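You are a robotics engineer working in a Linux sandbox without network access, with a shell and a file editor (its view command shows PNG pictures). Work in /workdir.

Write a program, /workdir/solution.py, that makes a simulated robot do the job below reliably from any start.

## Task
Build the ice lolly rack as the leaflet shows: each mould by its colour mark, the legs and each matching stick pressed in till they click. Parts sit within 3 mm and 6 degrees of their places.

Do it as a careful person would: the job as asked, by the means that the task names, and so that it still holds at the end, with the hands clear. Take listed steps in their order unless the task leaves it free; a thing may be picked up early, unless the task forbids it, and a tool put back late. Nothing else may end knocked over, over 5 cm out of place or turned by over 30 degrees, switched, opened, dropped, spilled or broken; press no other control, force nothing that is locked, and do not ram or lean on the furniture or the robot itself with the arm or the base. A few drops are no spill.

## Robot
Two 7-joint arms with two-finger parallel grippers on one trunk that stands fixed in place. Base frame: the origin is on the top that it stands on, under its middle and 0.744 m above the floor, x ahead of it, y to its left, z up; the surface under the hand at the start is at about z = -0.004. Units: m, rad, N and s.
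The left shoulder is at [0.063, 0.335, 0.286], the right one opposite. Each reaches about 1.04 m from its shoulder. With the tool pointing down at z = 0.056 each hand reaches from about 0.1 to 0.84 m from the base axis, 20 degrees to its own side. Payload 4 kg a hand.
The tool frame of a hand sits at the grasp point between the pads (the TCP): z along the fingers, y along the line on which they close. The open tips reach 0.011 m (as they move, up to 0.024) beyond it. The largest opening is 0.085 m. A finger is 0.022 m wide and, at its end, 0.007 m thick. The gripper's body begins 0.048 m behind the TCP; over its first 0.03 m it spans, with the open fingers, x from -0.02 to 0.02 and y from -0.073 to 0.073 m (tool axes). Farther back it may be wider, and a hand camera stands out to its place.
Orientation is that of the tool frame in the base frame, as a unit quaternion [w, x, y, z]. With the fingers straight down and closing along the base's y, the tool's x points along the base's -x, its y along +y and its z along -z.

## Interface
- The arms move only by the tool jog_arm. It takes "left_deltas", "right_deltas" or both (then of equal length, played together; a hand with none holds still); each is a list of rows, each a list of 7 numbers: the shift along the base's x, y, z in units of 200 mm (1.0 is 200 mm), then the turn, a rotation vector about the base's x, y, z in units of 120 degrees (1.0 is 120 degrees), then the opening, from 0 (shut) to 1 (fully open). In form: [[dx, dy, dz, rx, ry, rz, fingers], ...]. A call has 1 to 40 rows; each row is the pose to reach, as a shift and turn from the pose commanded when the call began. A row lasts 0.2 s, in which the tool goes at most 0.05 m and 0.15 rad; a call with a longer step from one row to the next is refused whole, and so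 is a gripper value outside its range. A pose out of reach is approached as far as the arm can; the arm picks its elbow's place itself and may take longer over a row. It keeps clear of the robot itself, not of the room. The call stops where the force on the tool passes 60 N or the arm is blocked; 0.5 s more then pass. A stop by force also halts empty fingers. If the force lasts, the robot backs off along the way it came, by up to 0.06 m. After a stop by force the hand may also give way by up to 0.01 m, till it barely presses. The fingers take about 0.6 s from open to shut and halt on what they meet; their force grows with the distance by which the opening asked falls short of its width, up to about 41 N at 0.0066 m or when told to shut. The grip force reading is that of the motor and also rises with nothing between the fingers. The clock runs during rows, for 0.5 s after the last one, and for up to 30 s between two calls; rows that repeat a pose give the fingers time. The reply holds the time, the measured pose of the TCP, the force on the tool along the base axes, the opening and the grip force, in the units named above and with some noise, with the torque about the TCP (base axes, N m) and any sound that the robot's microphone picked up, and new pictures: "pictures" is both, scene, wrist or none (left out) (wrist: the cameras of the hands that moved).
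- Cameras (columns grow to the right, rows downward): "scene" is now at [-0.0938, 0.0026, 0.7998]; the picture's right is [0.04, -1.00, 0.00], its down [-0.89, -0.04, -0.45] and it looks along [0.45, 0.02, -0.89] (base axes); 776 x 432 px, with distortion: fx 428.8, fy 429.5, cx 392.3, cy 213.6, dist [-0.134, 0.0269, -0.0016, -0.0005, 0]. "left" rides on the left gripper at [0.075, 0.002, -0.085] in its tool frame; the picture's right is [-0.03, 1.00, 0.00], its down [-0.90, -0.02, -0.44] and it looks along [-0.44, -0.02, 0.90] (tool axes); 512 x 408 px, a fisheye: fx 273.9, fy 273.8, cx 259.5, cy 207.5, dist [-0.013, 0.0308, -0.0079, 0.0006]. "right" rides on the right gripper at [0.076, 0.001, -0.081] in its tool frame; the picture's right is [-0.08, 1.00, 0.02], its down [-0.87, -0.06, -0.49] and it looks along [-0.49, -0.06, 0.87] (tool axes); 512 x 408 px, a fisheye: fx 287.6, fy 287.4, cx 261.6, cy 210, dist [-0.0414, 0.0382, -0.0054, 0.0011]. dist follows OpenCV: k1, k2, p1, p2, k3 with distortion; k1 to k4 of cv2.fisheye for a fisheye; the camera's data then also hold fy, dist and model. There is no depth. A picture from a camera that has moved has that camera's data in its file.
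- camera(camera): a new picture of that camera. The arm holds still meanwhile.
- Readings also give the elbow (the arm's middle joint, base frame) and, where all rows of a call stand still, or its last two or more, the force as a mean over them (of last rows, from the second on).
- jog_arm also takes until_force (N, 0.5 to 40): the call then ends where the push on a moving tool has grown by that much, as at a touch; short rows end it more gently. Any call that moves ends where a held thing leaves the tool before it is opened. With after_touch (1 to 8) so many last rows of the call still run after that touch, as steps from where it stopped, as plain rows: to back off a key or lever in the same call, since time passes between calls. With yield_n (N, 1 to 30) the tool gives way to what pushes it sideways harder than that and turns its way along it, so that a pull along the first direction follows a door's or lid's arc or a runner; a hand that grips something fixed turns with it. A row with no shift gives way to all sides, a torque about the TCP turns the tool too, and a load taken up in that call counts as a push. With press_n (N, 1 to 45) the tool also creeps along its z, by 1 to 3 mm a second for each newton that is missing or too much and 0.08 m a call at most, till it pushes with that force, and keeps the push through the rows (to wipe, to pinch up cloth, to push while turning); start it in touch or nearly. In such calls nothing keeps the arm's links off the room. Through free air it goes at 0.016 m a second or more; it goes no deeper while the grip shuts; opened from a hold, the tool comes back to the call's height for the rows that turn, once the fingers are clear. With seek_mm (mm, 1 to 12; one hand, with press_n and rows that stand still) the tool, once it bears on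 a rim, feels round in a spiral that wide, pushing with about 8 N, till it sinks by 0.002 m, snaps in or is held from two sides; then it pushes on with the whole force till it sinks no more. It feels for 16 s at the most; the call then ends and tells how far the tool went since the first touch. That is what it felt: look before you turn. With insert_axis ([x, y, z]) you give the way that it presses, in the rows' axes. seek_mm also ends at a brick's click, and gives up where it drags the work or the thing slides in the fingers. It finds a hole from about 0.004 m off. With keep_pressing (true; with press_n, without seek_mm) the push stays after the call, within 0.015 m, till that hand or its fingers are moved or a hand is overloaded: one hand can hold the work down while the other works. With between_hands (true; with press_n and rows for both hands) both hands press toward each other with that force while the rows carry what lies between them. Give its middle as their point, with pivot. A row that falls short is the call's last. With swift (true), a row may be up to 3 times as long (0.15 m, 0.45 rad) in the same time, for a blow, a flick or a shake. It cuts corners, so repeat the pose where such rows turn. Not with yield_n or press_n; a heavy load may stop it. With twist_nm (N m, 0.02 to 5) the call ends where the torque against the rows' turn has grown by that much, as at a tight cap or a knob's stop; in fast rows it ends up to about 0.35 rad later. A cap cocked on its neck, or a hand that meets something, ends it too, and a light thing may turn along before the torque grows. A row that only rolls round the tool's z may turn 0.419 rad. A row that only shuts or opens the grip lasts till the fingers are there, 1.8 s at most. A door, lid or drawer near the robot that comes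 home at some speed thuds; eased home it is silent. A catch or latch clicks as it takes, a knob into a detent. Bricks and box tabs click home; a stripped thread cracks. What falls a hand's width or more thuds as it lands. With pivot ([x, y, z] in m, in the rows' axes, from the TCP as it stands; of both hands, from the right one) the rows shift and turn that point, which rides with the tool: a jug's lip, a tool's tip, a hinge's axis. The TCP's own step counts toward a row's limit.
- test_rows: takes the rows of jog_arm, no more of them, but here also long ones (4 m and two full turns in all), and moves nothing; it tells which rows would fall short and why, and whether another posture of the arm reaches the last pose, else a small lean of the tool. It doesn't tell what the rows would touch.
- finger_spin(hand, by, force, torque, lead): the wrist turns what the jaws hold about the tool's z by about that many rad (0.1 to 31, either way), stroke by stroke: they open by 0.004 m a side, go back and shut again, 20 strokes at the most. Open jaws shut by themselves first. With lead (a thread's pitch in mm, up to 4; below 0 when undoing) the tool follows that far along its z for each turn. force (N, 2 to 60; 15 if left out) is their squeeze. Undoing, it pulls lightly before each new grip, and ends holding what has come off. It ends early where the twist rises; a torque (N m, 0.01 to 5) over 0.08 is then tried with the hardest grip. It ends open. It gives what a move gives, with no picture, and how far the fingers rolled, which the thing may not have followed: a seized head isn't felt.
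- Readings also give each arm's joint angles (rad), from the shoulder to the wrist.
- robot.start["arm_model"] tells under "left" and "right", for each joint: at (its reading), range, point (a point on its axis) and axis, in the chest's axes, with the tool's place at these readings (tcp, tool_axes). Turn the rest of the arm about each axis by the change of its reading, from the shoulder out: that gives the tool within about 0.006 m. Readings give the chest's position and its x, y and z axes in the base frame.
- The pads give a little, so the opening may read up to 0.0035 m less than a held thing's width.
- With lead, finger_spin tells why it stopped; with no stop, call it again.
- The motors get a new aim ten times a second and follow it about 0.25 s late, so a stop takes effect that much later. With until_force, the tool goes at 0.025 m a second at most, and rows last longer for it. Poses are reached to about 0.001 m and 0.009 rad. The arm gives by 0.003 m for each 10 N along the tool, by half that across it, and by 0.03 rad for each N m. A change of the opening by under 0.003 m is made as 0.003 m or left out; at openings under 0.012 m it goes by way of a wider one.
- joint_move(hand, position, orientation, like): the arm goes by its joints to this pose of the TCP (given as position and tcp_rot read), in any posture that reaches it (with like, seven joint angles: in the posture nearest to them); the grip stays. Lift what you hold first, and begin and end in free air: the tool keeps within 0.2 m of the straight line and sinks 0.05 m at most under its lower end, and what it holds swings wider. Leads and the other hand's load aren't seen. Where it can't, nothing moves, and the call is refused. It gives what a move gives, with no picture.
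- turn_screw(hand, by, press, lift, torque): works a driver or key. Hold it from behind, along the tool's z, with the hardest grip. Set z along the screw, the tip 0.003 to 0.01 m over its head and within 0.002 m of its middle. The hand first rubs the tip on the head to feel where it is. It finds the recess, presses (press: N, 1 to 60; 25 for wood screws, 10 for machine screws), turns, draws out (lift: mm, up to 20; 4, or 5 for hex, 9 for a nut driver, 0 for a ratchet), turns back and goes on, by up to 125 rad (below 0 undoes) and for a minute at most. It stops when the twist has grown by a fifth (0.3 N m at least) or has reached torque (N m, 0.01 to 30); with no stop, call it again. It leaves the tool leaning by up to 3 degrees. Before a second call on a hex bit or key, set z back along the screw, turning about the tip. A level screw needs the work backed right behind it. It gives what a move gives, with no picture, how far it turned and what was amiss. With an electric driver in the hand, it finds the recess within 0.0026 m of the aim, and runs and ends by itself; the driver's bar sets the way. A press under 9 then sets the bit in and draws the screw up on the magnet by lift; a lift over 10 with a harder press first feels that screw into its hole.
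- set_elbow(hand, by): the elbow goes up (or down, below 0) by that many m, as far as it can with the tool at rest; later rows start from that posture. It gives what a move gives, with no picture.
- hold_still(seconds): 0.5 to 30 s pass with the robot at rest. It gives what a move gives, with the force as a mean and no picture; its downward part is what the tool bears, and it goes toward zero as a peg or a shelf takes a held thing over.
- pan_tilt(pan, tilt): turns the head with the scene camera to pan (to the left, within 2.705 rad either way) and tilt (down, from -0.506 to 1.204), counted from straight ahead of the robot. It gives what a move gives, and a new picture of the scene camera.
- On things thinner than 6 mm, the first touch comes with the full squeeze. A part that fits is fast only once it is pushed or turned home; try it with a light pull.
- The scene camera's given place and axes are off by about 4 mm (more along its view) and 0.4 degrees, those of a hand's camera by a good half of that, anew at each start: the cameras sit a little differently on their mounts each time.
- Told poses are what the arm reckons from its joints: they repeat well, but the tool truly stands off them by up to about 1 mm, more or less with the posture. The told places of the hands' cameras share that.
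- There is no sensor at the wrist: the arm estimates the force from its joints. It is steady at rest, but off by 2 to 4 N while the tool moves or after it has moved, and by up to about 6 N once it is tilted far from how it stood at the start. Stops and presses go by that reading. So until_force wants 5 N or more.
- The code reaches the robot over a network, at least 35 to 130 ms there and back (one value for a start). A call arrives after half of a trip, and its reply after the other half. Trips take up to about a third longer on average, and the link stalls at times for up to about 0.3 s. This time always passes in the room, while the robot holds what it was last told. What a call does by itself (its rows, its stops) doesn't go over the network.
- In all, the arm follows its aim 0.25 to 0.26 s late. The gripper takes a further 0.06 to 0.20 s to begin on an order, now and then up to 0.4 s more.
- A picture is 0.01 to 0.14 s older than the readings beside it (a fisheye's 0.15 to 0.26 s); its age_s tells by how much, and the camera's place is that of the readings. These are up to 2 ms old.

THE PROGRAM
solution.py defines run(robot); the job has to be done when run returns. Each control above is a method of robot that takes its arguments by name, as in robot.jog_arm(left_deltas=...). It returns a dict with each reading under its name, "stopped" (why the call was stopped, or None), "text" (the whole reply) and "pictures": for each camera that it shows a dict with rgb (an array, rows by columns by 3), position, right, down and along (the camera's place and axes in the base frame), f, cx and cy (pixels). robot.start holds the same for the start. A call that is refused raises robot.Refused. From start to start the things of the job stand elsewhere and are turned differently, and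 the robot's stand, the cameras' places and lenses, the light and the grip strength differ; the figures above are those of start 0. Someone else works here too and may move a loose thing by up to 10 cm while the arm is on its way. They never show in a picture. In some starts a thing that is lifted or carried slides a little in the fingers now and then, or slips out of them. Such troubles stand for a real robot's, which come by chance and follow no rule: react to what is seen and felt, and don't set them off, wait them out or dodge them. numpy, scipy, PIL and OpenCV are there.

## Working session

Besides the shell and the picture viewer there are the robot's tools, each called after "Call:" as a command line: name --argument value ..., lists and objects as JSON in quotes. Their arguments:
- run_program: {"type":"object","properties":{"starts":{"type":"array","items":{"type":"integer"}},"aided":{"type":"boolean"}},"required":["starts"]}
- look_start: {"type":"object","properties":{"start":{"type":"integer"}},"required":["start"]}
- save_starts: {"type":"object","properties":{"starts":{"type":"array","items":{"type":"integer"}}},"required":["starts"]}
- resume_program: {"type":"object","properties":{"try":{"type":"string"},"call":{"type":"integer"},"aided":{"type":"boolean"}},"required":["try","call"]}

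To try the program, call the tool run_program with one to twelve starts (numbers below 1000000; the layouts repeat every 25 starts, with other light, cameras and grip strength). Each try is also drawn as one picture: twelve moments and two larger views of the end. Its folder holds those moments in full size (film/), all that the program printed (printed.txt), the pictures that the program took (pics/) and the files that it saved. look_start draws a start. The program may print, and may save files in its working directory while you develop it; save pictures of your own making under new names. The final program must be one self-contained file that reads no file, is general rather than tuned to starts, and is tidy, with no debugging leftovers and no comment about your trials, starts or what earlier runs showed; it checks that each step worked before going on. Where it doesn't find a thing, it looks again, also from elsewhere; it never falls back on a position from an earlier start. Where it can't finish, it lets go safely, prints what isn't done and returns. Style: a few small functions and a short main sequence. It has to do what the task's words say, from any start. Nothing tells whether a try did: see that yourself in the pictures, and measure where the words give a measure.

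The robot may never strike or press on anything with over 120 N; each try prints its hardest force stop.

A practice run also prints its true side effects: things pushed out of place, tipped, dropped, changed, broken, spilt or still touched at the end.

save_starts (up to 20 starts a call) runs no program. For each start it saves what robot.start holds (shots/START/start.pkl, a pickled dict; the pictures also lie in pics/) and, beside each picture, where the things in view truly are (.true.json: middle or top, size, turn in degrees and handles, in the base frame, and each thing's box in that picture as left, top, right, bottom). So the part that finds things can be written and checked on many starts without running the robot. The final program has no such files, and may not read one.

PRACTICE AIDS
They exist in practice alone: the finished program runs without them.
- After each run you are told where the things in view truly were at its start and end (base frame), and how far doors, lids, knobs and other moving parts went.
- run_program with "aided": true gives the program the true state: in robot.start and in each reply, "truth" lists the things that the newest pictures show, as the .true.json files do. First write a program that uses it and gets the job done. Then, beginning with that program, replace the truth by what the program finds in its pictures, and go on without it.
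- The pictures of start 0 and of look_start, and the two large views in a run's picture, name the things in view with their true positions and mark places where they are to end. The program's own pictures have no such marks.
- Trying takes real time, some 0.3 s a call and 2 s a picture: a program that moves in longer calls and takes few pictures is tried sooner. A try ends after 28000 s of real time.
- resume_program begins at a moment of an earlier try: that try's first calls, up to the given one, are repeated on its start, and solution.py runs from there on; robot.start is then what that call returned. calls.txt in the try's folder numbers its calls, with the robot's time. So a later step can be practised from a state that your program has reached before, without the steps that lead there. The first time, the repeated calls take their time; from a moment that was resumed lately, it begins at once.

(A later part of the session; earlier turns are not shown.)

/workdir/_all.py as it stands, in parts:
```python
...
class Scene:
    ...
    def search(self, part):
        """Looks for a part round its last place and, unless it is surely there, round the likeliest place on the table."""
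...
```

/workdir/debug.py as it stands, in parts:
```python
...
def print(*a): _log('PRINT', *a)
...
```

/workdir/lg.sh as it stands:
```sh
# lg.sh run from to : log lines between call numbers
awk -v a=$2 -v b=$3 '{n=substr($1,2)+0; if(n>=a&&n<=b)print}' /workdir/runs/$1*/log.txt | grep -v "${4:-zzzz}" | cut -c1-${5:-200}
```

View /workdir/v/m.png

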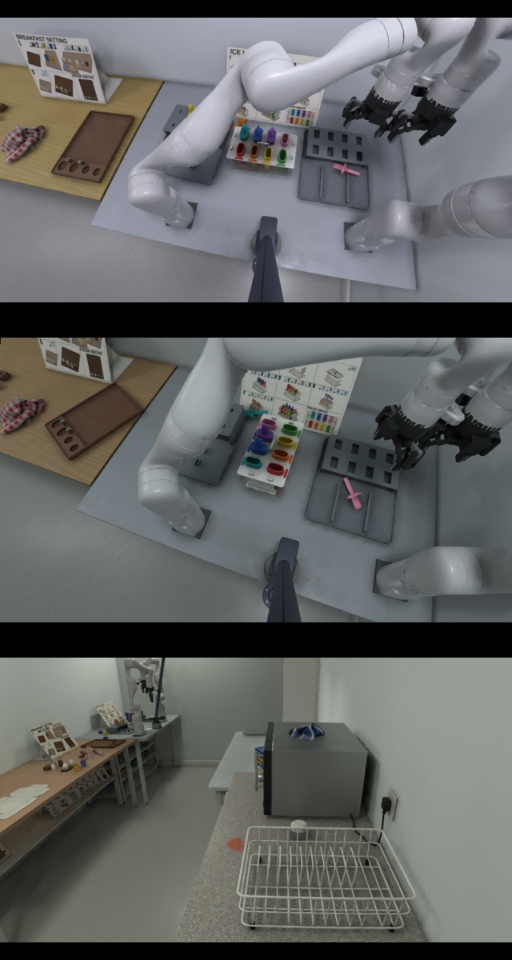

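```bash
cd /workdir; python - <<'P'
import re,glob,numpy as np
for f in sorted(glob.glob('runs/0[23][0-9]_*/log.txt')):
    if f[5:8] not in ('025','027','028','030','031'): continue
    for l in open(f):
        if 'SHORT' in l:
            m=re.search(r'\[(\d+) .*SHORT (\w+) want \(([-\d.,]+) yaw ([-\d.]+) tilt ([\d.]+)\) got \(([-\d.,]+) yaw ([-\d.]+) tilt ([\d.]+)\) (\[.*?\])',l)
            a=np.array(eval(m[3]));b=np.array(eval(m[6]))
            why=re.findall(r'row \d+: ([^;]*);',l)+re.findall(r'hand\): ([^;]*);',l)
            if 'held thing left' in l: continue
            print(f[5:17],m[1],m[2][0],a.round(),(b-a).round(1),round(float(m[7])-float(m[4]),1),round(float(m[8])-float(m[5]),1),np.round(eval(m[9]),1),why[:1])
P
```

```text
025_start114 208 l [317.  96. 190.] [-1.6  0.9 -2.9] -0.9 0.2 [ 1.   0.2  0.3  2.  -0.1  0.9 -2.2] []
025_start114 517 l [198. 655.  70.] [-2.8 -7.   7.5] 0.1 -0.3 [-0.6  0.6  0.8  2.2 -0.7  0.7  0.7] []
025_start114 940 l [413. -93. 134.] [-0.7 -2.7  0.2] 0.1 0.1 [ 0.7  0.8 -0.4  1.4  0.3  1.1  0.6] []
025_start200 314 r [373.  11. 193.] [-0.1 -0.1 -2.5] 0.0 -0.1 [ 0.8  0.5 -0.   1.6  0.   1.  -0.7] []
025_start201 613 l [339. 314.  30.] [-1.2 -0.1  3.2] -0.8 -0.4 [ 0.1  0.5  0.1  2.4 -0.2  0.2 -0.7] []
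025_start201 643 l [534. 655.  31.] [-0.7  0.1 -2.4] 0.0 0.0 [-0.6  0.9  0.   1.3 -0.   0.9  0.5] []
025_start201 715 r [421.  61. 206.] [-1.9 -4.2 -2.4] 0.0 1.0 [ 0.9  0.6  0.1  1.4 -0.1  1.1 -0.2] []
025_start206 150 l [217.  50. 151.] [ 0.7 -2.5  0.2] 0.0 0.5 [ 1.   0.5 -0.3  1.9  0.3  1.2  0.1] []
025_start206 195 l [459.  67.  89.] [-0.8 -3.   1.4] -0.2 0.1 [0.7 0.7 0.  1.6 0.1 1.  0.8] []
025_start206 312 r [423.  32. 188.] [ 0.4 -0.4 -2.9] 0.0 0.0 [ 0.9  0.6  0.1  1.5 -0.1  1.1  0.9] []
025_start206 463 r [419. 108. 188.] [-0.6  0.2 -3.4] 0.0 -0.1 [ 0.9  0.7 -0.   1.2  0.   1.2  0.7] []
025_start206 492 r [364. 106. 184.] [-0.7 -0.3 -3.4] 0.0 -0.1 [ 0.9  0.6 -0.1  1.4  0.   1.1  0.6] []
025_start206 877 r [306. 100. 159.] [-1.9 -0.1 -2.9] 0.0 0.3 [ 1.   0.6 -0.1  1.6  0.1  1.   0.5] []
025_start207 180 l [353. 284.  26.] [-1.7 -1.3  4.9] -0.3 -0.2 [ 0.3  0.6 -0.   2.3  0.6  0.4  0.6] []
025_start208 424 r [310.  72. 192.] [-0.2 -0.5 -2.9] 0.0 0.1 [ 1.   0.5 -0.   1.6  0.   1.  -1. ] []
025_start208 841 l [315.  11. 215.] [ 1.1 -5.3  0.6] 0.1 0.2 [ 0.9  0.3 -0.   1.8  0.   1.  -0.9] []
025_start217 859 l [303. -24. 215.] [-3.4 -2.2  1.3] 0.0 0.0 [ 0.6  0.4 -0.6  1.7  0.2  1.1 -1.2] []
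025_start219 106 r [ 590. -195.  169.] [-0.3 -0.3 -3.3] 0.1 -0.1 [ 0.4  0.6  0.2  1.6 -0.2  0.8  0. ] []
025_start219 397 l [160. 594.  31.] [-0.9  1.2  2.8] 0.1 -0.2 [-1.1  0.5  0.2  2.4 -0.3  0.2  0.6] []
025_start219 399 l [160. 595. 300.] [ 0.6 -1.4 -2.9] 0.0 0.2 [-0.8 -0.1  0.4  1.9  0.   1.2  0.2] []
025_start220 737 r [ 269. -334.  208.] [ 2.8 -4.   1.5] 0.0 0.4 [-0.1 -0.1 -0.   2.3 -0.   0.9 -0. ] []
025_start220 820 r [ 443. -187.  497.] [-30.  -31.6  -3.7] -8.0 2.3 [0.4 0.3 0.2 0.9 0.  2.  0.2] ['joint 6 at its end (1 is at the shoulder)']
025_start220 876 r [ 444. -188.  496.] [-30.6 -32.   -3.6] -8.2 2.2 [0.4 0.3 0.1 0.9 0.  2.1 0.2] ['joint 6 at its end (1 is at the shoulder)']
025_start220 932 r [ 443. -188.  496.] [-28.4 -30.3  -3.6] -7.5 2.4 [0.4 0.3 0.2 0.9 0.  2.  0.2] ['joint 6 at its end (1 is at the shoulder)']
025_start220 986 r [ 443. -187.  497.] [-28.9 -29.7  -3.8] -7.8 2.2 [ 0.4  0.3  0.2  0.9 -0.   2.1  0.2] ['joint 6 at its end (1 is at the shoulder)']
025_start220 1040 r [ 444. -187.  497.] [-28.4 -30.3  -3.9] -7.2 2.1 [0.4 0.3 0.2 0.9 0.  2.1 0.2] ['joint 6 at its end (1 is at the shoulder)']
025_start220 1094 r [ 443. -187.  497.] [-30.  -31.6  -3.8] -8.0 2.1 [0.4 0.3 0.2 0.9 0.  2.1 0.2] ['joint 6 at its end (1 is at the shoulder)']
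025_start222 271 r [327. 202. 191.] [-0.7 -0.2 -3.2] -0.1 0.1 [ 1.2  0.8  0.1  1.1 -0.1  1.3 -1. ] []
025_start222 301 r [328. 146. 190.] [-0.4 -0.1 -2.8] -0.1 0.1 [ 1.1  0.7 -0.   1.3  0.   1.2 -1. ] []
025_start222 413 r [252. 144. 191.] [-0.1 -0.1 -3.5] 0.6 -0.1 [ 1.2  0.6  0.   1.5 -0.   1.1 -1.1] []
025_start222 758 l [334.  36. 300.] [-0.7  2.9 -0.1] 0.2 -2.1 [ 1.   0.3  0.2  1.6 -0.   1.3 -0.8] []
025_start222 760 l [334.  36. 259.] [ 1.4 -4.1 15.4] 0.0 -0.1 [ 0.9  0.3  0.2  1.7 -0.1  1.2 -0.8] []
025_start222 761 l [334.  36. 259.] [ 2.3 -4.9 12.8] 0.2 -0.8 [ 0.9  0.3  0.2  1.7 -0.1  1.2 -0.8] []
025_start222 762 l [337.  31. 300.] [ -3.9   8.1 -28.2] 0.0 0.1 [ 0.9  0.3  0.2  1.7 -0.1  1.2 -0.8] []
025_start222 764 l [304.  57. 259.] [ 3.4 -6.6 19.6] -0.2 -1.0 [ 1.   0.2  0.1  1.8 -0.   1.2 -0.8] []
025_start222 765 l [307.  51. 300.] [ -3.4   5.2 -18.4] 0.1 0.8 [ 0.9  0.2  0.1  1.8 -0.   1.2 -0.8] []
025_start222 766 l [307.  51. 300.] [-0.7  0.8 -2.7] 0.0 0.7 [ 1.   0.2  0.1  1.7 -0.   1.3 -0.8] []
025_start222 767 l [304.  57. 259.] [ 1.6 -5.1 20. ] 0.1 -0.5 [ 0.9  0.2  0.1  1.8 -0.   1.2 -0.8] []
025_start222 768 l [305.  52. 300.] [ -0.9   4.6 -17.7] -0.2 0.3 [ 0.9  0.2  0.1  1.8 -0.   1.2 -0.8] []
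025_start222 773 l [487. 660. 133.] [ 4.2  1.8 17.8] -0.2 0.0 [-0.7  0.7 -0.   1.4 -0.   1.1  0.9] []
025_start222 774 l [487. 660. 133.] [ 4.8 -0.2  9.3] 0.1 -0.8 [-0.7  0.7 -0.   1.4 -0.   1.   0.9] []
025_start222 775 l [492. 660. 300.] [ -9.1  -1.6 -26.8] 0.2 0.6 [-0.7  0.6  0.   1.2 -0.   1.4  0.9] []
025_start222 778 l [487. 660. 132.] [1.2 0.6 9.3] -0.1 0.1 [-0.8  0.7 -0.2  1.4  0.2  1.1  1.8] []
025_start222 779 l [487. 660. 132.] [1.7 1.2 9.3] -0.1 0.3 [-0.8  0.7 -0.2  1.4  0.2  1.1  1.8] []
025_start222 780 l [489. 661. 300.] [ -3.1  -2.  -18.2] 0.0 -0.4 [-0.8  0.6 -0.2  1.1  0.1  1.5  1.8] []
025_start222 782 l [486. 660. 132.] [1.7 1.1 8.7] 0.0 0.3 [-0.8  0.7 -0.2  1.4  0.1  1.1  1.7] []
025_start222 783 l [486. 660. 132.] [2.2 0.7 8.4] 0.0 0.3 [-0.8  0.7 -0.2  1.4  0.1  1.1  1.7] []
025_start222 784 l [489. 661. 300.] [ -3.7  -1.8 -17.3] 0.0 -0.6 [-0.8  0.6 -0.2  1.1  0.1  1.4  1.7] []
025_start222 786 l [487. 660. 132.] [1.6 1.2 8.2] 0.0 0.0 [-0.8  0.7 -0.2  1.4  0.1  1.1  1.6] []
025_start222 787 l [487. 660. 132.] [1.3 1.1 8.1] 0.0 0.0 [-0.8  0.7 -0.2  1.4  0.1  1.   1.6] []
025_start222 788 l [488. 661. 300.] [ -3.3  -2.1 -16.3] 0.0 -0.3 [-0.8  0.6 -0.2  1.1  0.1  1.4  1.7] []
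025_start222 792 l [486. 660. 132.] [1.3 1.3 6.8] -0.1 0.4 [-0.5  0.7  0.2  1.4 -0.2  1.1 -0.1] []
025_start222 793 l [486. 660. 132.] [1.5 1.7 6.7] 0.2 0.3 [-0.5  0.7  0.2  1.4 -0.2  1.1 -0.1] []
025_start224 218 r [ 339. -104.  159.] [-0.2 -0.1 -0.3] 0.1 -1.8 [ 0.6  0.3 -0.   2.  -0.   0.8 -0.6] []
025_start224 221 r [ 311. -324.  136.] [-3.8 -1.2  2.3] -1.7 -0.9 [ 0.3  0.1  0.3  2.4 -0.1  0.6  0. ] []
025_start224 224 r [ 330. -628.  330.] [ 4.1  9.7 -4.9] 4.8 -4.4 [-0.3  0.3  0.8  1.5 -0.2  1.5  1.2] []
025_start224 228 r [ 330. -628.  330.] [-0.6  3.3 -2.1] 0.7 -2.0 [-0.8  0.2  0.   1.5 -0.   1.4  0.9] []
025_start224 248 r [ 468. -351.  300.] [ 1.1 -7.1  6.1] -2.2 -5.6 [-0.2  0.2 -0.2  1.6  0.2  1.3 -0.1] []
025_start224 250 r [ 468. -351.  136.] [16.   5.9 59.4] 0.5 -6.2 [-0.2  0.4 -0.3  1.8  0.3  0.9 -0.2] ['the force on the tool passed its limit at 70 N (the readings are from after the stop)']
025_start224 251 r [ 484. -345.  300.] [-1.1 -0.5 -2.8] 0.0 0.4 [-0.2  0.3 -0.3  1.6  0.2  1.2 -0.1] []
025_start224 253 r [ 438. -329.  136.] [ 9.1  7.  23.7] 1.1 -5.9 [-0.2  0.4 -0.4  2.   0.3  0.8 -0.4] []
025_start224 254 r [ 447. -322.  300.] [ -8.4  -6.8 -22.7] -0.9 5.6 [-0.4  0.2 -0.4  1.7  0.1  1.2 -0.1] []
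025_start224 256 r [ 438. -329.  136.] [ 2.2 10.  20.5] -0.2 -5.3 [-0.2  0.4 -0.4  2.   0.3  0.8 -0.4] []
025_start224 257 r [ 440. -319.  300.] [ -3.4 -10.  -21.7] 0.1 5.1 [-0.4  0.2 -0.5  1.7  0.1  1.2 -0.1] []
025_start224 259 r [ 438. -329.  136.] [ 2.1  9.7 20.1] 0.0 -5.0 [-0.3  0.4 -0.5  2.   0.4  0.8 -0.4] []
025_start224 260 r [ 440. -320.  300.] [ -2.  -10.3 -20.4] 0.1 4.6 [-0.4  0.2 -0.5  1.7  0.1  1.2 -0.1] []
025_start224 263 r [ 582. -580.  115.] [18.1  1.1 53. ] -0.2 -5.1 [-0.4  0.8 -0.1  1.1  0.2  1.3 -0.7] ['the arm was blocked']
025_start224 264 r [ 600. -579.  300.] [ -1.8   1.7 -11.9] -0.2 1.9 [-0.4  0.7 -0.1  0.8  0.1  1.6 -0.7] []
025_start224 268 r [ 584. -584.  115.] [ 3.7 -7.  35.2] 1.2 -3.3 [-0.4  0.9  0.2  1.  -0.3  1.4 -2.2] []
025_start224 269 r [ 588. -591.  300.] [ -6.3   6.4 -35.1] -0.9 3.9 [-0.4  0.8  0.3  0.9 -0.2  1.6 -2.3] []
025_start224 271 r [ 584. -582.  116.] [10.2 -2.1 34.5] -0.2 -3.7 [-0.4  0.9  0.2  1.  -0.2  1.4 -2.1] []
025_start224 272 r [ 594. -584.  300.] [-10.3   2.4 -34.6] -0.2 3.6 [-0.4  0.8  0.2  0.9 -0.2  1.6 -2.2] []
027_start203 260 r [409. 162. 184.] [ 1.  -0.2 -2.4] 0.0 -0.1 [ 1.   0.8  0.1  1.1 -0.1  1.3 -0.9] []
027_start203 359 r [412.  59. 184.] [ 0.5 -0.5 -2.6] 0.0 -0.1 [ 0.9  0.6  0.1  1.4 -0.1  1.1 -0.7] []
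027_start204 310 r [358.  26. 185.] [-0.8 -0.4 -2.4] 0.0 0.0 [ 0.8  0.6 -0.1  1.5 -0.1  1.2 -0.8] []
027_start204 398 l [ 345. -132.  184.] [ 0.   0.8 -2.9] 0.0 -0.1 [ 1.   0.7 -0.   1.3  0.   1.2 -1. ] []
027_start204 657 l [280.  28. 210.] [-2.  -3.2  0.2] -0.1 0.5 [ 0.8  0.3 -0.1  1.9  0.1  1.  -1. ] []
027_start205 763 l [309.  82. 105.] [-3.3  0.9 -0.7] -0.2 0.3 [ 1.   0.3  0.2  2.3  0.   0.3 -0.3] []
027_start209 329 r [357. 199. 191.] [-0.6 -0.4 -2.9] -0.1 0.0 [ 1.2  0.8  0.2  1.  -0.2  1.3 -0.9] []
027_start209 384 r [366.  90. 189.] [-0.4 -0.3 -2.5] 0.0 0.0 [ 1.1  0.6  0.2  1.4 -0.1  1.1 -0.8] []
027_start211 228 r [368. 195. 118.] [ 0.  -0.2 -2.7] 0.0 0.0 [ 1.   0.9 -0.   1.1 -0.   1.1 -1.1] []
027_start211 256 r [366. 146. 179.] [-0.6  0.3 -2.7] 0.0 -0.2 [ 0.9  0.7 -0.1  1.3  0.1  1.2 -1.1] []
027_start211 339 r [299. 200. 179.] [-0.7 -0.4 -2.4] 0.0 0.1 [ 1.2  0.7  0.   1.2 -0.   1.2 -1.2] []
027_start213 866 r [ 216. -263.  216.] [-1.6 -2.6 -0.4] -0.1 0.4 [ 0.3 -0.2 -0.1  2.4 -0.   1.  -0.4] []
027_start219 303 r [336. 179. 206.] [-0.3 -0.6 -2.5] 0.3 -0.1 [ 1.1  0.7 -0.   1.1  0.   1.3  0.4] []
027_start220 139 l [227. -72.  26.] [ 1.1 -3.5  4.2] 0.0 -1.1 [ 1.2  0.7  0.1  1.9 -0.1  0.5 -1.4] []
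028_start301 542 l [539. 464. 102.] [-2.9 -3.  -4.9] -0.2 0.1 [-0.3  0.7 -0.1  1.6  0.1  0.8  0.1] []
028_start301 638 l [335. 309.  31.] [-0.2 -0.2  2.7] -2.0 -0.4 [ 0.2  0.5  0.1  2.4 -0.2  0.2 -0.7] []
028_start306 943 r [310. 101. 219.] [-0.7 -3.4 -1.6] 0.1 0.5 [ 0.9  0.5 -0.1  1.5  0.1  1.1  0.5] []
028_start308 141 l [344. 219. 135.] [-2.1  2.7 -0.8] -0.2 -1.2 [-0.1  0.3 -0.6  2.2  0.3  0.7 -0.7] []
028_start308 143 l [360. 223. 144.] [ 2.  -2.8  0.8] 0.4 0.5 [-0.2  0.5 -0.6  1.9  0.2  1.1 -0.5] []
028_start308 324 l [ 245. -248.  300.] [-11.9  -4.3   0.2] -2.4 -3.3 [ 1.3  0.8 -0.1  0.7  0.1  1.7 -0. ] []
028_start308 325 l [ 245. -248.  300.] [-8.5 -2.6  1.3] -1.9 -2.2 [ 1.3  0.8 -0.1  0.7  0.1  1.6 -0. ] []
028_start308 326 l [ 245. -248.  300.] [5.8 3.1 2.5] 16.2 -1.1 [ 1.2  0.8 -0.2  0.7  0.1  1.6  0.4] ['the arm would meet the other arm']
028_start308 327 l [ 245. -248.  300.] [5.8 3.1 2.5] 16.2 -1.1 [ 1.2  0.8 -0.2  0.7  0.1  1.6  0.4] ['the arm would meet the other arm']
028_start308 328 l [ 245. -248.  212.] [11.8  2.5 -3.5] 2.6 -4.1 [ 1.1  0.9 -0.2  0.9  0.1  1.5  0.7] []
028_start308 332 l [ 245. -248.  300.] [-12.1  -4.9   0. ] -2.7 -3.3 [ 1.3  0.8 -0.1  0.7  0.1  1.7 -0. ] []
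028_start308 333 l [ 245. -248.  300.] [-8.8 -2.5  1.2] -2.0 -2.2 [ 1.3  0.8 -0.1  0.7  0.1  1.7 -0. ] []
028_start308 334 l [ 245. -248.  300.] [7.2 3.8 2.3] 14.7 -1.3 [ 1.2  0.8 -0.2  0.7  0.1  1.6  0.4] ['the arm would meet the other arm']
028_start308 335 l [ 245. -248.  300.] [7.2 3.7 2.1] 14.8 -1.3 [ 1.2  0.8 -0.2  0.7  0.1  1.6  0.4] ['the arm would meet the other arm']
028_start308 336 l [ 245. -248.  212.] [11.6  2.7 -3.1] 2.6 -4.3 [ 1.1  0.9 -0.3  0.9  0.1  1.5  0.6] []
028_start308 340 l [ 245. -248.  300.] [-12.   -4.3   0.2] -2.5 -3.5 [ 1.3  0.8 -0.1  0.7  0.1  1.7 -0. ] []
028_start308 341 l [ 245. -248.  300.] [-8.5 -3.   1.3] -1.9 -2.2 [ 1.3  0.8 -0.1  0.7  0.1  1.7 -0. ] []
028_start308 342 l [ 245. -248.  300.] [5.7 2.9 2.6] 15.9 -1.2 [ 1.2  0.8 -0.2  0.7  0.1  1.6  0.4] ['the arm would meet the other arm']
028_start308 343 l [ 245. -248.  300.] [5.8 2.9 2.8] 15.9 -1.2 [ 1.2  0.8 -0.2  0.7  0.1  1.6  0.4] ['the arm would meet the other arm']
028_start315 38 r [ 330. -586.  330.] [20.4 91.1  2.8] 7.5 -5.1 [-0.   0.   0.6  1.7 -0.1  1.4  0.8] ['the arm was blocked (hand on something outside)']
028_start315 40 r [ 330. -586.  330.] [24.9 90.8  6.3] 4.5 -5.4 [-0.   0.   0.6  1.7 -0.1  1.4  0.7] ['the arm was blocked (forearm on something outside)']
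028_start315 42 r [ 330. -586.  330.] [25.6 90.3  9.6] 3.9 -5.1 [-0.   0.   0.6  1.7 -0.1  1.4  0.7] ['the arm was blocked (forearm on something outside)']
028_start315 44 r [ 330. -586.  330.] [25.9 90.4 12. ] 4.3 -5.2 [-0.   0.   0.6  1.7 -0.1  1.4  0.7] ['the arm was blocked (forearm on something outside)']
028_start315 46 r [ 330. -586.  330.] [27.2 90.5 15.4] 3.7 -5.7 [-0.   0.   0.6  1.7 -0.1  1.4  0.7] ['the arm was blocked (forearm on something outside)']
028_start315 48 r [ 330. -586.  330.] [28.9 90.2 18.8] 3.7 -6.3 [-0.   0.   0.6  1.7 -0.1  1.4  0.7] ['the force on the tool passed its limit at 62 N (the readings are from after the stop)']
028_start315 50 r [ 330. -586.  330.] [29.  90.8 18.8] 3.0 -6.1 [-0.   0.   0.6  1.7 -0.1  1.4  0.7] ['the arm was blocked (forearm on something outside)']
028_start315 52 r [ 330. -586.  330.] [30.4 90.5 21. ] 2.7 -7.0 [-0.   0.   0.6  1.7 -0.1  1.4  0.7] ['the arm was blocked (forearm on something outside)']
028_start315 54 r [ 330. -586.  330.] [29.2 87.3 18.2] 3.3 -5.8 [-0.  -0.   0.6  1.7 -0.   1.3  0.6] ['the force on the tool passed its limit at 67 N (the readings are from after the stop)']
028_start315 56 r [ 330. -586.  330.] [27.6 90.5 23.4] 4.2 -6.5 [-0.1  0.   0.6  1.7 -0.1  1.4  0.7] ['the arm was blocked (forearm on something outside)']
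028_start317 807 r [ 495. -293.  470.] [ 1.9  0.8 -4.4] -0.1 0.1 [ 0.3  0.1  0.3  1.2 -0.2  1.6 -1. ] []
028_start321 115 l [ 375. -298.  152.] [ 2.6 -0.2 -1.8] 0.0 -0.4 [ 1.2  1.  -0.   0.8  0.4  1.2 -1.3] []
028_start321 156 l [395. -69. 146.] [ 2.   1.5 -0.8] 0.2 0.0 [ 0.9  0.7  0.1  1.5 -0.1  1.  -0.8] []
028_start322 817 l [382. 592.  23.] [0.5 0.8 2.5] 0.1 -0.3 [-0.9  0.7 -0.   1.9 -0.3  0.7 -0.8] []
028_start323 122 l [ 323. -183.  145.] [ 2.4  1.5 -0.4] 0.1 -0.1 [ 1.1  0.8 -0.1  1.2  0.1  1.1 -1.2] []
028_start323 255 r [314.  46. 143.] [ 2.4 -0.9  1.6] 0.0 -0.1 [ 1.1  0.5  0.2  1.7 -0.1  0.9 -0.8] []
030_start500 409 r [ 376. -193.  115.] [0.1 1.1 2.5] 0.2 0.0 [ 0.2  0.6 -0.2  1.8  0.   1.  -0.3] []
030_start500 410 r [ 376. -195.  115.] [-0.2  1.3  2.5] 0.4 0.2 [ 0.2  0.6 -0.2  1.8  0.   1.  -0.3] []
030_start500 411 r [ 377. -196.  115.] [1.4 1.  2.6] 0.3 -0.1 [ 0.2  0.6 -0.2  1.8  0.   1.  -0.3] []
030_start500 474 r [186.  56.  23.] [0.7 1.9 3.1] 0.4 -0.1 [ 1.1  0.9  0.4  1.8 -1.   1.1 -0.3] []
030_start500 751 r [217. -84.  22.] [1.5 1.  4. ] 0.1 -0.1 [ 0.6  0.6 -0.3  2.3 -0.2  0.3  2. ] []
030_start500 753 r [218. -83. 300.] [-1.4 -1.6 -4.1] 0.0 0.1 [ 0.4  0.  -0.3  1.9 -0.2  1.3  1.9] []
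030_start500 1344 r [217. -84.  23.] [0.9 0.9 3.3] -0.1 0.0 [ 0.5  0.6 -0.3  2.3 -0.2  0.3  2. ] []
030_start500 1346 r [218. -84. 300.] [-0.8 -1.2 -3.4] 0.0 0.1 [ 0.4  0.  -0.3  1.9 -0.2  1.3  1.9] []
030_start500 2159 r [217. -89.  22.] [0.4 1.  3.8] 0.0 0.1 [ 0.5  0.6 -0.4  2.4 -0.1  0.2 -1.5] ['the force on the tool passed its limit at 60 N (the readings are from after the stop)']
030_start505 395 r [ 357. -281.  110.] [0.1 1.  2.5] -0.2 0.2 [-0.1  0.5 -0.3  2.   0.1  1.  -0.3] []
030_start505 396 r [ 357. -283.  110.] [0.3 1.2 2.6] -0.1 0.2 [-0.1  0.5 -0.3  2.   0.1  1.  -0.3] []
030_start505 397 r [ 357. -284.  110.] [0.3 0.7 2.6] -0.1 0.2 [-0.1  0.5 -0.3  2.   0.1  0.9 -0.3] []
030_start505 398 r [ 357. -286.  110.] [0.3 1.2 2.4] -0.1 0.3 [-0.1  0.5 -0.3  2.   0.1  0.9 -0.3] []
< truncated lines 135-165 >
... []
030_start520 344 r [ 262. -142.  105.] [0.2 0.9 2.6] 0.0 -0.2 [-0.1  0.6 -0.8  2.1  0.3  0.8 -1. ] []
030_start520 345 r [ 262. -144.  105.] [0.7 1.7 2.6] 0.2 -0.4 [-0.1  0.6 -0.8  2.1  0.3  0.8 -1. ] []
030_start520 346 r [ 262. -145.  105.] [1.1 2.  2.5] 0.2 -0.4 [-0.1  0.6 -0.8  2.1  0.3  0.8 -1. ] []
030_start520 347 r [ 262. -147.  105.] [1.3 2.2 2.8] 0.3 -0.1 [-0.1  0.6 -0.8  2.1  0.3  0.8 -1. ] []
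030_start520 348 r [ 262. -148.  105.] [1.1 2.4 2.2] 0.3 0.0 [-0.1  0.6 -0.8  2.1  0.3  0.8 -1. ] []
030_start520 349 r [ 261. -150.  105.] [0.9 2.5 0.5] 0.3 -0.2 [-0.1  0.6 -0.8  2.1  0.3  0.8 -1. ] []
030_start524 148 r [ 359. -346.  112.] [ 0.9 -0.1  2.5] -0.4 -0.3 [ 0.   0.5  0.1  2.  -0.   1.   0.1] []
030_start524 149 r [ 359. -345.  112.] [1.7 0.  2.5] 0.0 -0.1 [ 0.   0.5  0.1  2.  -0.   1.   0.1] []
030_start524 259 l [ 355. -100.  113.] [0.4 0.4 2.5] -0.1 0.1 [ 0.7  0.8 -0.2  1.3 -0.1  1.2 -0.9] []
030_start524 261 l [ 355. -103.  113.] [0.5 0.4 2.5] -0.1 0.1 [ 0.7  0.8 -0.2  1.3 -0.1  1.2 -0.9] []
031_start600 147 r [325.  44. 138.] [-1.3  3.7  1.6] -0.6 0.1 [ 1.3  0.5  0.3  1.9 -0.1  0.7 -0.8] []
031_start600 148 r [325.  44. 138.] [-0.3  2.9  1.3] -0.3 0.4 [ 1.3  0.5  0.3  1.8 -0.1  0.7 -0.8] []
031_start600 149 r [325.  47. 300.] [ 0.9 -6.5 -2.9] 0.8 -0.5 [ 1.3  0.3  0.4  1.6  0.   1.2 -0.9] []
031_start600 153 r [325.  44. 138.] [-0.7  4.   1.5] -0.6 0.1 [ 1.3  0.5  0.3  1.9 -0.1  0.7 -0.8] []
031_start600 154 r [325.  44. 138.] [-0.2  2.4  1.3] -0.4 0.1 [ 1.3  0.5  0.3  1.9 -0.1  0.7 -0.8] []
031_start600 155 r [325.  46. 300.] [ 1.2 -7.  -2.3] 0.8 -0.3 [ 1.3  0.3  0.4  1.6  0.   1.2 -0.8] []
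031_start600 159 r [163. -53. 117.] [0.6 1.9 3.6] -0.1 0.2 [ 1.3  0.2  0.2  2.4 -0.4  0.4  0.8] []
031_start600 160 r [163. -53. 117.] [0.5 2.1 3.2] -0.2 -0.3 [ 1.3  0.2  0.2  2.4 -0.4  0.4  0.8] []
031_start600 161 r [164. -50. 300.] [-2.  -4.6 -6.8] 0.2 0.2 [ 1.3 -0.1  0.2  2.  -0.1  1.1  0.5] []
031_start600 206 r [346.  48. 115.] [0.3 0.6 2.7] 0.6 0.1 [ 0.7  0.8 -0.2  1.4 -0.   1.2 -0.7] []
031_start600 207 r [346.  46. 115.] [0.4 1.2 2.7] 0.5 -0.1 [ 0.7  0.8 -0.2  1.4 -0.   1.2 -0.7] []
031_start600 208 r [346.  45. 115.] [0.1 1.7 2.4] 0.5 0.1 [ 0.7  0.8 -0.2  1.4 -0.   1.2 -0.7] []
031_start600 209 r [346.  43. 115.] [0.7 1.3 2.7] 0.5 0.0 [ 0.7  0.8 -0.2  1.4 -0.   1.2 -0.7] []
031_start600 312 l [ 346. -198.  119.] [0.1 0.6 2.5] 0.0 -0.1 [ 1.1  0.8 -0.1  1.2  0.2  1.1 -1.4] []
031_start600 323 l [ 365. -199.  156.] [-3.2 -1.2  0.6] 0.0 -0.1 [ 0.9  0.9 -0.2  0.9  0.   1.4 -1.2] []
031_start600 918 l [376.   7. 220.] [-1.5 -2.5 -0.4] -0.1 0.6 [ 0.7  0.4 -0.2  1.6  0.1  1.1  2.1] []
031_start600 975 r [387.   8. 222.] [ 5.5 -5.9 -0.1] -0.5 0.8 [ 0.8  0.7  0.2  1.2 -0.3  1.6 -0.4] []
031_start600 1356 l [ 439. -173.  356.] [ 0.5  0.8 -3.9] 1.8 0.7 [ 0.8  0.7 -0.1  2.3  0.2 -1.6  0.3] []
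031_start601 111 l [427.  28. 124.] [ 0.7 -0.8  2.5] -0.2 -0.1 [ 0.2  0.8 -0.4  1.5 -0.2  1.2 -1. ] []
031_start601 112 l [426.  30. 124.] [ 0.9 -1.   2.3] -0.4 0.0 [ 0.2  0.8 -0.4  1.5 -0.2  1.1 -1. ] []
031_start601 114 l [424.  32. 124.] [ 1.2 -1.3  2.2] -0.3 0.0 [ 0.2  0.8 -0.4  1.5 -0.2  1.1 -1. ] []
031_start601 115 l [424.  34. 124.] [ 1.3 -0.9  2. ] -0.4 0.0 [ 0.2  0.8 -0.4  1.5 -0.2  1.1 -1. ] []
031_start601 122 l [414.  23. 127.] [-0.5  1.6 -1.9] 0.2 -0.2 [ 0.4  0.6 -0.3  1.6  0.   1.  -1.2] []
031_start601 127 l [427.  29. 125.] [ 0.8 -1.   2.4] 0.3 0.0 [ 0.2  0.8 -0.4  1.5 -0.2  1.2 -1. ] []
031_start601 128 l [426.  30. 125.] [ 0.6 -1.1  2.3] 0.2 0.2 [ 0.2  0.8 -0.4  1.5 -0.2  1.1 -1. ] []
031_start601 129 l [425.  31. 125.] [ 0.7 -1.4  2.2] 0.2 0.2 [ 0.2  0.8 -0.4  1.5 -0.2  1.1 -1. ] []
031_start601 130 l [425.  32. 125.] [ 1.  -1.2  2.1] 0.1 0.2 [ 0.2  0.8 -0.4  1.5 -0.2  1.1 -1. ] []
031_start601 186 l [420.  30. 103.] [-0.1  0.4  2.7] 0.1 0.1 [ 0.4  0.7 -0.3  1.6 -0.1  1.  -1.1] []
031_start601 187 l [421.  29. 103.] [0.2 0.3 2.5] 0.2 0.2 [ 0.4  0.7 -0.3  1.6 -0.1  1.  -1.1] []
031_start601 188 l [422.  28. 103.] [0.3 0.3 2.6] 0.3 0.2 [ 0.4  0.7 -0.3  1.6 -0.1  1.  -1.1] []
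031_start601 222 l [307. 211. 103.] [-0.1  0.1  2.6] 0.2 -0.2 [ 0.1  0.4 -0.1  2.2 -0.3  0.8 -0.6] []
031_start601 223 l [308. 210. 103.] [-0.2  1.   2.7] 0.3 -0.1 [ 0.2  0.4 -0.1  2.2 -0.2  0.8 -0.6] []
031_start601 224 l [308. 208. 103.] [0.7 0.8 2.6] 0.3 0.1 [ 0.2  0.4 -0.1  2.2 -0.2  0.8 -0.6] []
031_start602 210 l [259.  45.  23.] [-0.9 -1.6  5.7] -0.1 0.2 [ 0.9  0.7 -0.2  2.   0.4  0.7  0.2] []
031_start602 212 l [258.  44. 300.] [ 0.4  2.4 -6.2] -0.1 -0.1 [ 0.8  0.3 -0.4  1.6  0.2  1.5  0.4] []
031_start602 302 r [ 377. -240.   94.] [0.  0.9 2.5] 0.0 0.0 [ 0.   0.6 -0.3  1.9  0.1  0.9 -0.3] []
031_start602 303 r [ 377. -241.   94.] [-0.1  2.   2.6] 0.3 0.1 [ 0.   0.6 -0.3  1.9  0.1  0.9 -0.3] []
031_start602 304 r [ 377. -243.   94.] [0.6 2.2 2.3] 0.2 0.2 [ 0.   0.6 -0.3  1.9  0.1  0.9 -0.3] []
031_start602 305 r [ 377. -244.   94.] [0.8 1.9 2.3] 0.3 0.2 [ 0.   0.6 -0.3  1.9  0.1  0.9 -0.3] []
031_start602 398 l [  2.  59. 300.] [-10.2  16.9  -0.6] -35.6 -0.3 [ 0.9 -0.1 -0.8  1.9 -0.1  1.3  0.9] ["the arm would meet the robot's body"]
031_start602 399 l [  2.  59. 300.] [-10.3  17.1  -0.6] -35.7 -0.3 [ 0.9 -0.1 -0.8  2.  -0.1  1.3  0.9] ["the arm would meet the robot's body"]
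031_start602 400 l [296. 201. 300.] [-305.5 -125.5    0.4] -65.7 -0.3 [ 0.9 -0.1 -0.8  1.9 -0.1  1.3  0.9] ["the arm would meet the robot's body"]
031_start602 401 l [296. 201. 300.] [-305.5 -125.5    0.4] -65.7 -0.3 [ 0.9 -0.1 -0.8  1.9 -0.1  1.3  0.9] ["the arm would meet the robot's body"]
031_start602 402 l [296. 201. 300.] [-305.5 -125.5    0.4] -65.7 -0.3 [ 0.9 -0.1 -0.8  1.9 -0.1  1.3  0.9] ["the arm would meet the robot's body"]
031_start602 403 l [296. 201. 300.] [-305.5 -125.5    0.4] -65.7 -0.3 [ 0.9 -0.1 -0.8  1.9 -0.1  1.3  0.9] ["the arm would meet the robot's body"]
031_start605 148 r [ 357. -280.  111.] [0.3 0.5 2.5] 0.4 0.1 [-0.2  0.5 -0.4  2.   0.2  1.  -0.4] []
031_start605 149 r [ 357. -281.  111.] [0.5 1.5 2.7] 0.6 0.2 [-0.2  0.5 -0.4  2.   0.2  1.  -0.4] []
031_start605 150 r [ 357. -283.  111.] [0.8 2.1 2.4] 0.7 0.2 [-0.2  0.5 -0.4  2.   0.2  1.  -0.4] []
031_start605 151 r [ 357. -284.  111.] [0.9 2.  2.4] 0.7 0.3 [-0.2  0.5 -0.4  2.   0.2  1.  -0.4] []
031_start605 187 l [370. -37. 110.] [0.6 1.4 2.4] 0.2 0.0 [ 0.7  0.8 -0.1  1.4 -0.1  1.2 -0.7] []
031_start605 188 l [370. -39. 110.] [0.5 1.3 2.5] 0.2 0.2 [ 0.7  0.8 -0.1  1.4 -0.1  1.2 -0.7] []
031_start605 189 l [370. -40. 110.] [0.4 1.7 2.1] 0.3 0.3 [ 0.7  0.8 -0.1  1.4 -0.1  1.2 -0.7] []
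031_start605 1019 l [307.  84. 106.] [-2.5  1.2 -2.1] -0.1 0.4 [ 1.   0.3  0.2  2.3  0.   0.3 -0.3] []
031_start608 107 l [370. -16. 112.] [0.3 0.1 2.6] -0.3 0.0 [ 0.6  0.8 -0.1  1.4 -0.3  1.3 -0.6] []
031_start608 108 l [370. -18. 112.] [1.1 0.  2.6] -0.3 0.1 [ 0.6  0.8 -0.1  1.4 -0.3  1.3 -0.6] []
031_start608 144 l [360. 222. 133.] [0.1 0.4 2.7] 0.0 0.1 [ 0.3  0.5 -0.   1.9 -0.1  1.  -0.2] []
031_start608 145 l [360. 220. 133.] [0.3 1.  2.5] 0.1 0.0 [ 0.3  0.5 -0.   1.9 -0.1  1.  -0.2] []
031_start608 146 l [360. 219. 133.] [0.3 1.6 2.5] 0.1 0.0 [ 0.3  0.5 -0.   1.9 -0.1  1.1 -0.2] []
031_start608 147 l [360. 217. 133.] [0.3 1.3 2.7] 0.2 0.0 [ 0.3  0.5 -0.   1.9 -0.1  1.1 -0.2] []
031_start608 148 l [360. 216. 133.] [0.3 1.5 2.3] 0.1 0.0 [ 0.3  0.5 -0.   1.9 -0.1  1.  -0.2] []
031_start608 150 l [361. 213. 133.] [0.7 1.8 1.9] 0.2 -0.2 [ 0.3  0.5 -0.   1.9 -0.1  1.1 -0.3] []
031_start608 151 l [361. 211. 133.] [0.8 1.9 1.7] 0.2 -0.1 [ 0.3  0.5 -0.   1.9 -0.1  1.1 -0.3] []
031_start608 156 l [344. 219. 134.] [-1.6  2.4 -0.4] 0.0 -1.4 [ 0.3  0.3 -0.   2.2  0.   0.7 -0.4] []
031_start608 158 l [360. 223. 143.] [ 1.3 -2.3  1. ] 0.4 0.8 [ 0.2  0.4 -0.1  1.9 -0.1  1.  -0.2] []
031_start608 169 l [360. 211. 135.] [1.4 1.5 1.5] 0.2 -0.2 [ 0.2  0.5 -0.1  1.9 -0.1  1.1 -0.3] []
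031_start608 218 l [360. 222. 112.] [0.2 0.6 2.5] 0.3 0.2 [ 0.2  0.5 -0.1  1.9 -0.   1.  -0.3] []
031_start608 219 l [360. 220. 112.] [0.3 1.  2.5] 0.3 0.1 [ 0.2  0.5 -0.1  1.9 -0.   1.  -0.3] []
031_start608 220 l [360. 219. 112.] [0.5 1.3 2.4] 0.2 0.1 [ 0.2  0.5 -0.1  1.9 -0.   1.  -0.3] []
031_start608 221 l [360. 217. 112.] [0.5 1.6 2.4] 0.3 0.1 [ 0.2  0.5 -0.1  1.9 -0.   1.  -0.3] []
031_start608 465 l [390. 132. 127.] [-0.8 -4.3  0.8] 0.2 0.0 [ 0.5  0.4 -0.1  2.   0.   0.7 -0.4] []
031_start608 466 l [389. 128. 197.] [ 0.4  4.5 -0.2] 0.0 0.2 [ 0.5  0.3 -0.1  1.9  0.   1.  -0.3] []
031_start610 108 l [ 374. -310.  108.] [ 0.5 -0.5  2.5] -0.2 -0.2 [ 1.1  1.2  0.1  0.4 -0.   1.5 -1.2] []
031_start610 109 l [ 374. -308.  108.] [ 0.5 -0.6  2.5] -0.2 -0.3 [ 1.1  1.2  0.1  0.4 -0.   1.5 -1.2] []
031_start610 257 r [371. -80. 100.] [0.3 0.8 2.7] 0.3 -0.1 [ 0.5  0.7 -0.1  1.7 -0.1  1.  -0.5] []
031_start610 258 r [371. -82. 100.] [-0.1  1.6  2.4] 0.4 0.0 [ 0.5  0.7 -0.1  1.7 -0.1  1.  -0.5] []
031_start610 259 r [371. -83. 100.] [0.1 1.1 2.5] 0.4 0.2 [ 0.5  0.6 -0.1  1.7 -0.1  1.  -0.5] []
031_start610 260 r [371. -85. 100.] [0.5 2.  2.5] 0.4 0.1 [ 0.5  0.6 -0.1  1.7 -0.1  1.  -0.5] []
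031_start613 231 r [ 259. -350.  111.] [-0.1  1.2  2.4] 0.3 0.2 [ 0.   0.5  0.1  2.2 -0.1  1.   0.1] []
031_start613 232 r [ 259. -352.  111.] [0.4 1.2 2.5] 0.4 0.1 [-0.   0.5  0.1  2.2 -0.1  1.   0.1] []
031_start613 233 r [ 258. -353.  111.] [0.6 0.6 2.6] 0.1 0.3 [-0.   0.5  0.1  2.2 -0.1  1.   0.1] []
031_start613 234 r [ 258. -355.  111.] [0.6 1.2 2.5] 0.1 0.3 [-0.   0.5  0.1  2.2 -0.1  1.   0.1] []
031_start613 270 l [ 282. -124.  111.] [0.  0.8 2.5] 0.6 0.2 [ 1.   0.9  0.1  1.2 -0.4  1.4 -0.7] []
031_start613 280 l [ 267. -123.  152.] [ 1.2 -1.3  2. ] 0.0 0.2 [ 1.2  0.7  0.2  1.5 -0.3  1.2 -0.8] []
031_start614 143 l [353. -18. 127.] [0.2 0.5 2.5] 0.1 0.0 [ 0.5  0.9 -0.3  1.3 -0.2  1.5 -0.7] []
031_start614 144 l [353. -19. 127.] [0.7 0.8 2.3] 0.2 0.0 [ 0.5  0.9 -0.3  1.3 -0.2  1.5 -0.7] []
031_start614 146 l [354. -22. 127.] [0.5 0.9 2.4] 0.0 0.0 [ 0.5  0.9 -0.3  1.3 -0.2  1.5 -0.7] []
031_start614 153 l [306.  -1. 134.] [0.9 0.  2.4] -0.1 -0.5 [ 0.6  0.6 -0.3  1.7 -0.1  1.1 -0.8] []
031_start614 156 l [338. -21. 134.] [-1.6  2.1 -3.2] 0.3 0.2 [ 0.6  0.7 -0.3  1.5 -0.1  1.1 -0.8] []
031_start614 157 l [338. -21. 134.] [ 0.8 -2.5  0.9] -0.2 0.1 [ 0.6  0.7 -0.3  1.5 -0.1  1.1 -0.8] []
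031_start614 206 l [344. -20. 113.] [ 0.4 -0.7  2.4] 0.0 0.3 [ 0.4  0.8 -0.6  1.6  0.2  1.1 -1. ] []
031_start614 207 l [345. -21. 113.] [0.7 0.2 2.4] 0.0 0.3 [ 0.4  0.8 -0.6  1.6  0.2  1.1 -1. ] []
031_start614 216 l [328. -22. 152.] [ 2.3 -0.8  0.8] 0.0 0.1 [ 0.6  0.5 -0.4  1.7  0.3  0.9 -1.2] []
031_start614 242 l [327. 216. 129.] [-0.1  0.9  2.5] 0.3 0.1 [ 0.1  0.4 -0.3  2.   0.   1.  -0.4] []
031_start614 243 l [327. 214. 129.] [-0.1  0.7  2.7] 0.4 0.1 [ 0.1  0.4 -0.3  2.   0.   1.  -0.4] []
031_start614 244 l [327. 213. 129.] [-0.4  1.3  2.5] 0.4 0.1 [ 0.1  0.4 -0.3  2.   0.   1.  -0.4] []
031_start614 245 l [327. 211. 129.] [-0.3  1.3  2.3] 0.3 0.0 [ 0.1  0.5 -0.3  2.   0.   1.  -0.5] []
031_start614 256 l [312. 210. 169.] [ 0.9 -2.8  0.7] -0.3 0.0 [ 0.2  0.2 -0.3  2.2  0.1  0.8 -0.6] []
031_start614 678 l [569. 378.  24.] [ 1.4 -3.   3. ] 0.2 0.1 [-0.2  1.  -0.2  1.3  0.2  1.1  0.1] []
031_start617 151 r [ 440. -189.  456.] [ 1.8 -1.9 -0.4] 0.4 -0.2 [ 0.4  0.1  0.1  1.4 -0.1  1.5  0.4] []
031_start617 154 r [ 440. -189.  436.] [0.6 0.6 2.8] -0.1 0.0 [ 0.4  0.   0.1  1.4 -0.1  1.4  0.4] []
031_start617 156 r [ 440. -189.  437.] [-2.9  1.8 -3. ] 0.1 0.2 [ 0.4  0.   0.1  1.4 -0.1  1.4  0.3] []
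031_start617 176 r [354. -58. 110.] [0.5 1.2 2.6] -0.1 0.0 [ 0.5  0.6 -0.2  1.7 -0.1  1.  -0.6] []
031_start617 177 r [354. -60. 110.] [0.2 1.6 2.5] -0.2 0.0 [ 0.5  0.6 -0.2  1.7 -0.1  1.  -0.6] []
031_start617 178 r [354. -61. 110.] [0.7 1.8 2.6] -0.2 0.2 [ 0.5  0.6 -0.2  1.7 -0.1  1.  -0.6] []
031_start617 214 l [365. 173. 113.] [0.6 1.  2.4] 0.0 -0.2 [ 0.5  0.6  0.1  1.9 -0.2  1.  -0.2] []
031_start617 215 l [365. 171. 113.] [0.7 0.9 2.4] -0.1 -0.2 [ 0.5  0.6  0.1  1.9 -0.2  1.  -0.2] []
031_start617 941 l [ 314. -315.  286.] [-0.3 15.5 15.8] -0.1 -1.1 [ 1.1  0.8  0.1  0.6 -0.2  1.5 -2.2] []
031_start617 942 l [ 311. -268.  301.] [ 14.5  -9.  -11.3] 2.2 -1.5 [ 1.1  0.8  0.   0.6 -0.1  1.5 -1.6] []
031_start617 943 l [ 326. -278.  300.] [-0.4  1.6 -5.6] 0.2 0.5 [ 1.1  0.9  0.   0.6 -0.1  1.6 -1.6] []
031_start617 944 l [ 326. -278.  300.] [ 0.3  0.3 -2.9] 0.0 0.1 [ 1.1  0.9  0.   0.6 -0.1  1.6 -1.6] []
031_start617 945 l [ 307. -233.  300.] [ 8.9 -6.2  1. ] 6.0 -2.6 [ 1.1  0.9 -0.   0.5  0.   1.8 -0.9] ['the arm was blocked (hand on the other arm)']
031_start619 302 r [482. 116. 110.] [-1.3  0.9  2.3] -0.1 0.2 [ 0.6  0.8 -0.2  1.4 -0.1  0.8  0.9] []
031_start619 340 l [242. 125. 111.] [ 1.2 -0.1  2.6] -0.1 -0.1 [1.1 0.4 0.1 2.1 0.2 0.9 0.5] []
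031_start619 341 l [240. 125. 111.] [ 1.7 -0.3  2.6] 0.0 -0.2 [1.1 0.4 0.1 2.1 0.2 0.8 0.5] []
031_start619 342 l [239. 125. 111.] [ 1.2 -0.5  2.6] -0.1 -0.1 [1.1 0.4 0.1 2.1 0.2 0.8 0.4] []
031_start619 1202 r [395. 171. 216.] [ 6.5 -7.9 -0.3] -0.4 1.3 [ 1.   0.8  0.   1.  -0.   1.4  0.6] []
031_start619 1283 r [ 394. -318.   62.] [-0.2  1.6  2. ] 0.5 -0.1 [ 0.2  0.5  0.2  2.2 -0.2  0.5  0.6] []
031_start619 1312 l [ 302. -175.  300.] [6.7 2.7 0. ] 1.3 -1.6 [ 1.   0.6 -0.2  1.   0.1  1.5 -0.1] []
031_start619 1313 l [ 302. -175.  300.] [4.1 1.9 0.6] 1.0 -0.9 [ 1.   0.6 -0.2  1.   0.1  1.5 -0.1] []
031_start619 1314 l [ 302. -175.  207.] [  6.  -11.6  41.2] 0.7 -9.0 [ 1.   0.6 -0.2  1.3  0.1  1.1 -0.1] ['the arm was blocked (hand on the other arm)']
031_start619 1316 l [ 302. -175.  207.] [ 3.9 -4.3 24.8] 0.1 -5.5 [ 1.   0.6 -0.2  1.3  0.1  1.2 -0.2] []
031_start619 1317 l [ 306. -179.  300.] [ -1.7   9.2 -29.8] 0.0 5.2 [ 1.   0.6 -0.2  1.1  0.1  1.4 -0.2] []
031_start619 1318 l [ 305. -170.  300.] [ -0.3  -0.1 -17.4] -0.3 -0.3 [ 1.   0.6 -0.2  1.1  0.1  1.5 -0.1] ['the arm would meet the other arm']
031_start619 1319 l [ 305. -170.  300.] [-0.6  0.1 -5.6] -0.3 -0.9 [ 1.   0.6 -0.2  1.   0.1  1.5 -0.1] []
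031_start621 104 l [ 391. -296.  108.] [0.2 0.2 2.5] 0.2 -0.1 [ 1.1  1.2  0.   0.5  0.   1.5 -1. ] []
031_start621 105 l [ 391. -297.  108.] [0.5 0.9 2.3] 0.4 -0.2 [ 1.1  1.2  0.   0.5  0.   1.5 -1. ] []
031_start621 178 l [409. -72. 103.] [0.3 0.8 2.4] -0.1 0.6 [ 0.7  0.9 -0.2  1.2 -0.1  1.3 -0.7] []
031_start623 107 l [ 338. -184.  106.] [-0.1 -1.2  2.4] -0.2 0.0 [ 0.8  1.  -0.2  1.  -0.1  1.3 -1. ] []
031_start623 108 l [ 338. -182.  106.] [ 0.  -1.2  2.3] -0.2 0.1 [ 0.8  1.  -0.2  1.  -0.1  1.3 -1. ] []
031_start623 295 r [328.  50. 104.] [0.  1.7 2.4] 0.0 0.1 [ 0.7  0.7 -0.1  1.5 -0.1  1.1 -0.7] []
031_start623 296 r [328.  48. 104.] [0.  1.8 2.5] 0.1 0.1 [ 0.7  0.7 -0.1  1.5 -0.1  1.1 -0.7] []
031_start623 297 r [328.  46. 104.] [0.1 1.  2.4] 0.1 0.1 [ 0.7  0.7 -0.1  1.5 -0.1  1.1 -0.7] []
031_start623 298 r [329.  45. 104.] [0.3 1.5 2.6] 0.1 0.1 [ 0.7  0.7 -0.1  1.5 -0.1  1.1 -0.7] []
031_start623 1264 l [ 435. -113.   15.] [1.4 0.5 4.9] -0.2 -0.1 [ 0.6  1.1 -0.2  1.  -0.2  1.2  2.2] []
```

```bash
cd /workdir && sh lg.sh 031_start600 163 172 'recognise' 170; sh lg.sh 031_start614 144 166 'recognise\|SHORT' 170
```

```text
[165 336]    right {'until_force': 8} pos [0.1588, -0.0497, 0.1177] F [0.8, 0.9, -1.5] open 0.0063 heard None TOUCH
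[166 337]    right {'until_force': 8} pos [0.159, -0.0498, 0.1174] F [0.9, 0.0, -0.8] open 0.0063 heard None TOUCH
[166 337]   feel left 33.8
[172 346]   view 27 right (208.9,-86.9,210.9 yaw -40.3 tilt 179.9)
[144 293]    rub 2.3
[145 294]    rub 2.3
[146 295]    rub 2.4
[147 296]    rub 2.0
[148 298]    rub 1.9
[149 299]    rub 1.7
[150 300]    rub 1.8
[150 300] PRINT the leg does not go in; trying again
[151 302] BUILD_IN leg
[151 302] LINE_UP left
[155 306]   view 26 left (305.9,-1.5,134.3 yaw 4.1 tilt 160.6)
[155 306]   fit line_up base sup 0.85 seen 468 moved [-0.  -0.2  0. ] [0. 0. 0.] 
[157 308] PRINT the left arm did not get where it should; trying again
[158 310] BUILD_IN leg
[158 310] LAY_DOWN left
[162 320]    left {'until_force': 8} pos [0.1681, 0.6951, 0.1123] F [0.9, -1.1, -1.6] open 0.0061 heard None TOUCH
[163 321]    left {'until_force': 8} pos [0.1669, 0.6951, 0.1101] F [-0.3, 0.7, 1.3] open 0.0061 heard None TOUCH
[163 321]   feel left 29.4
```

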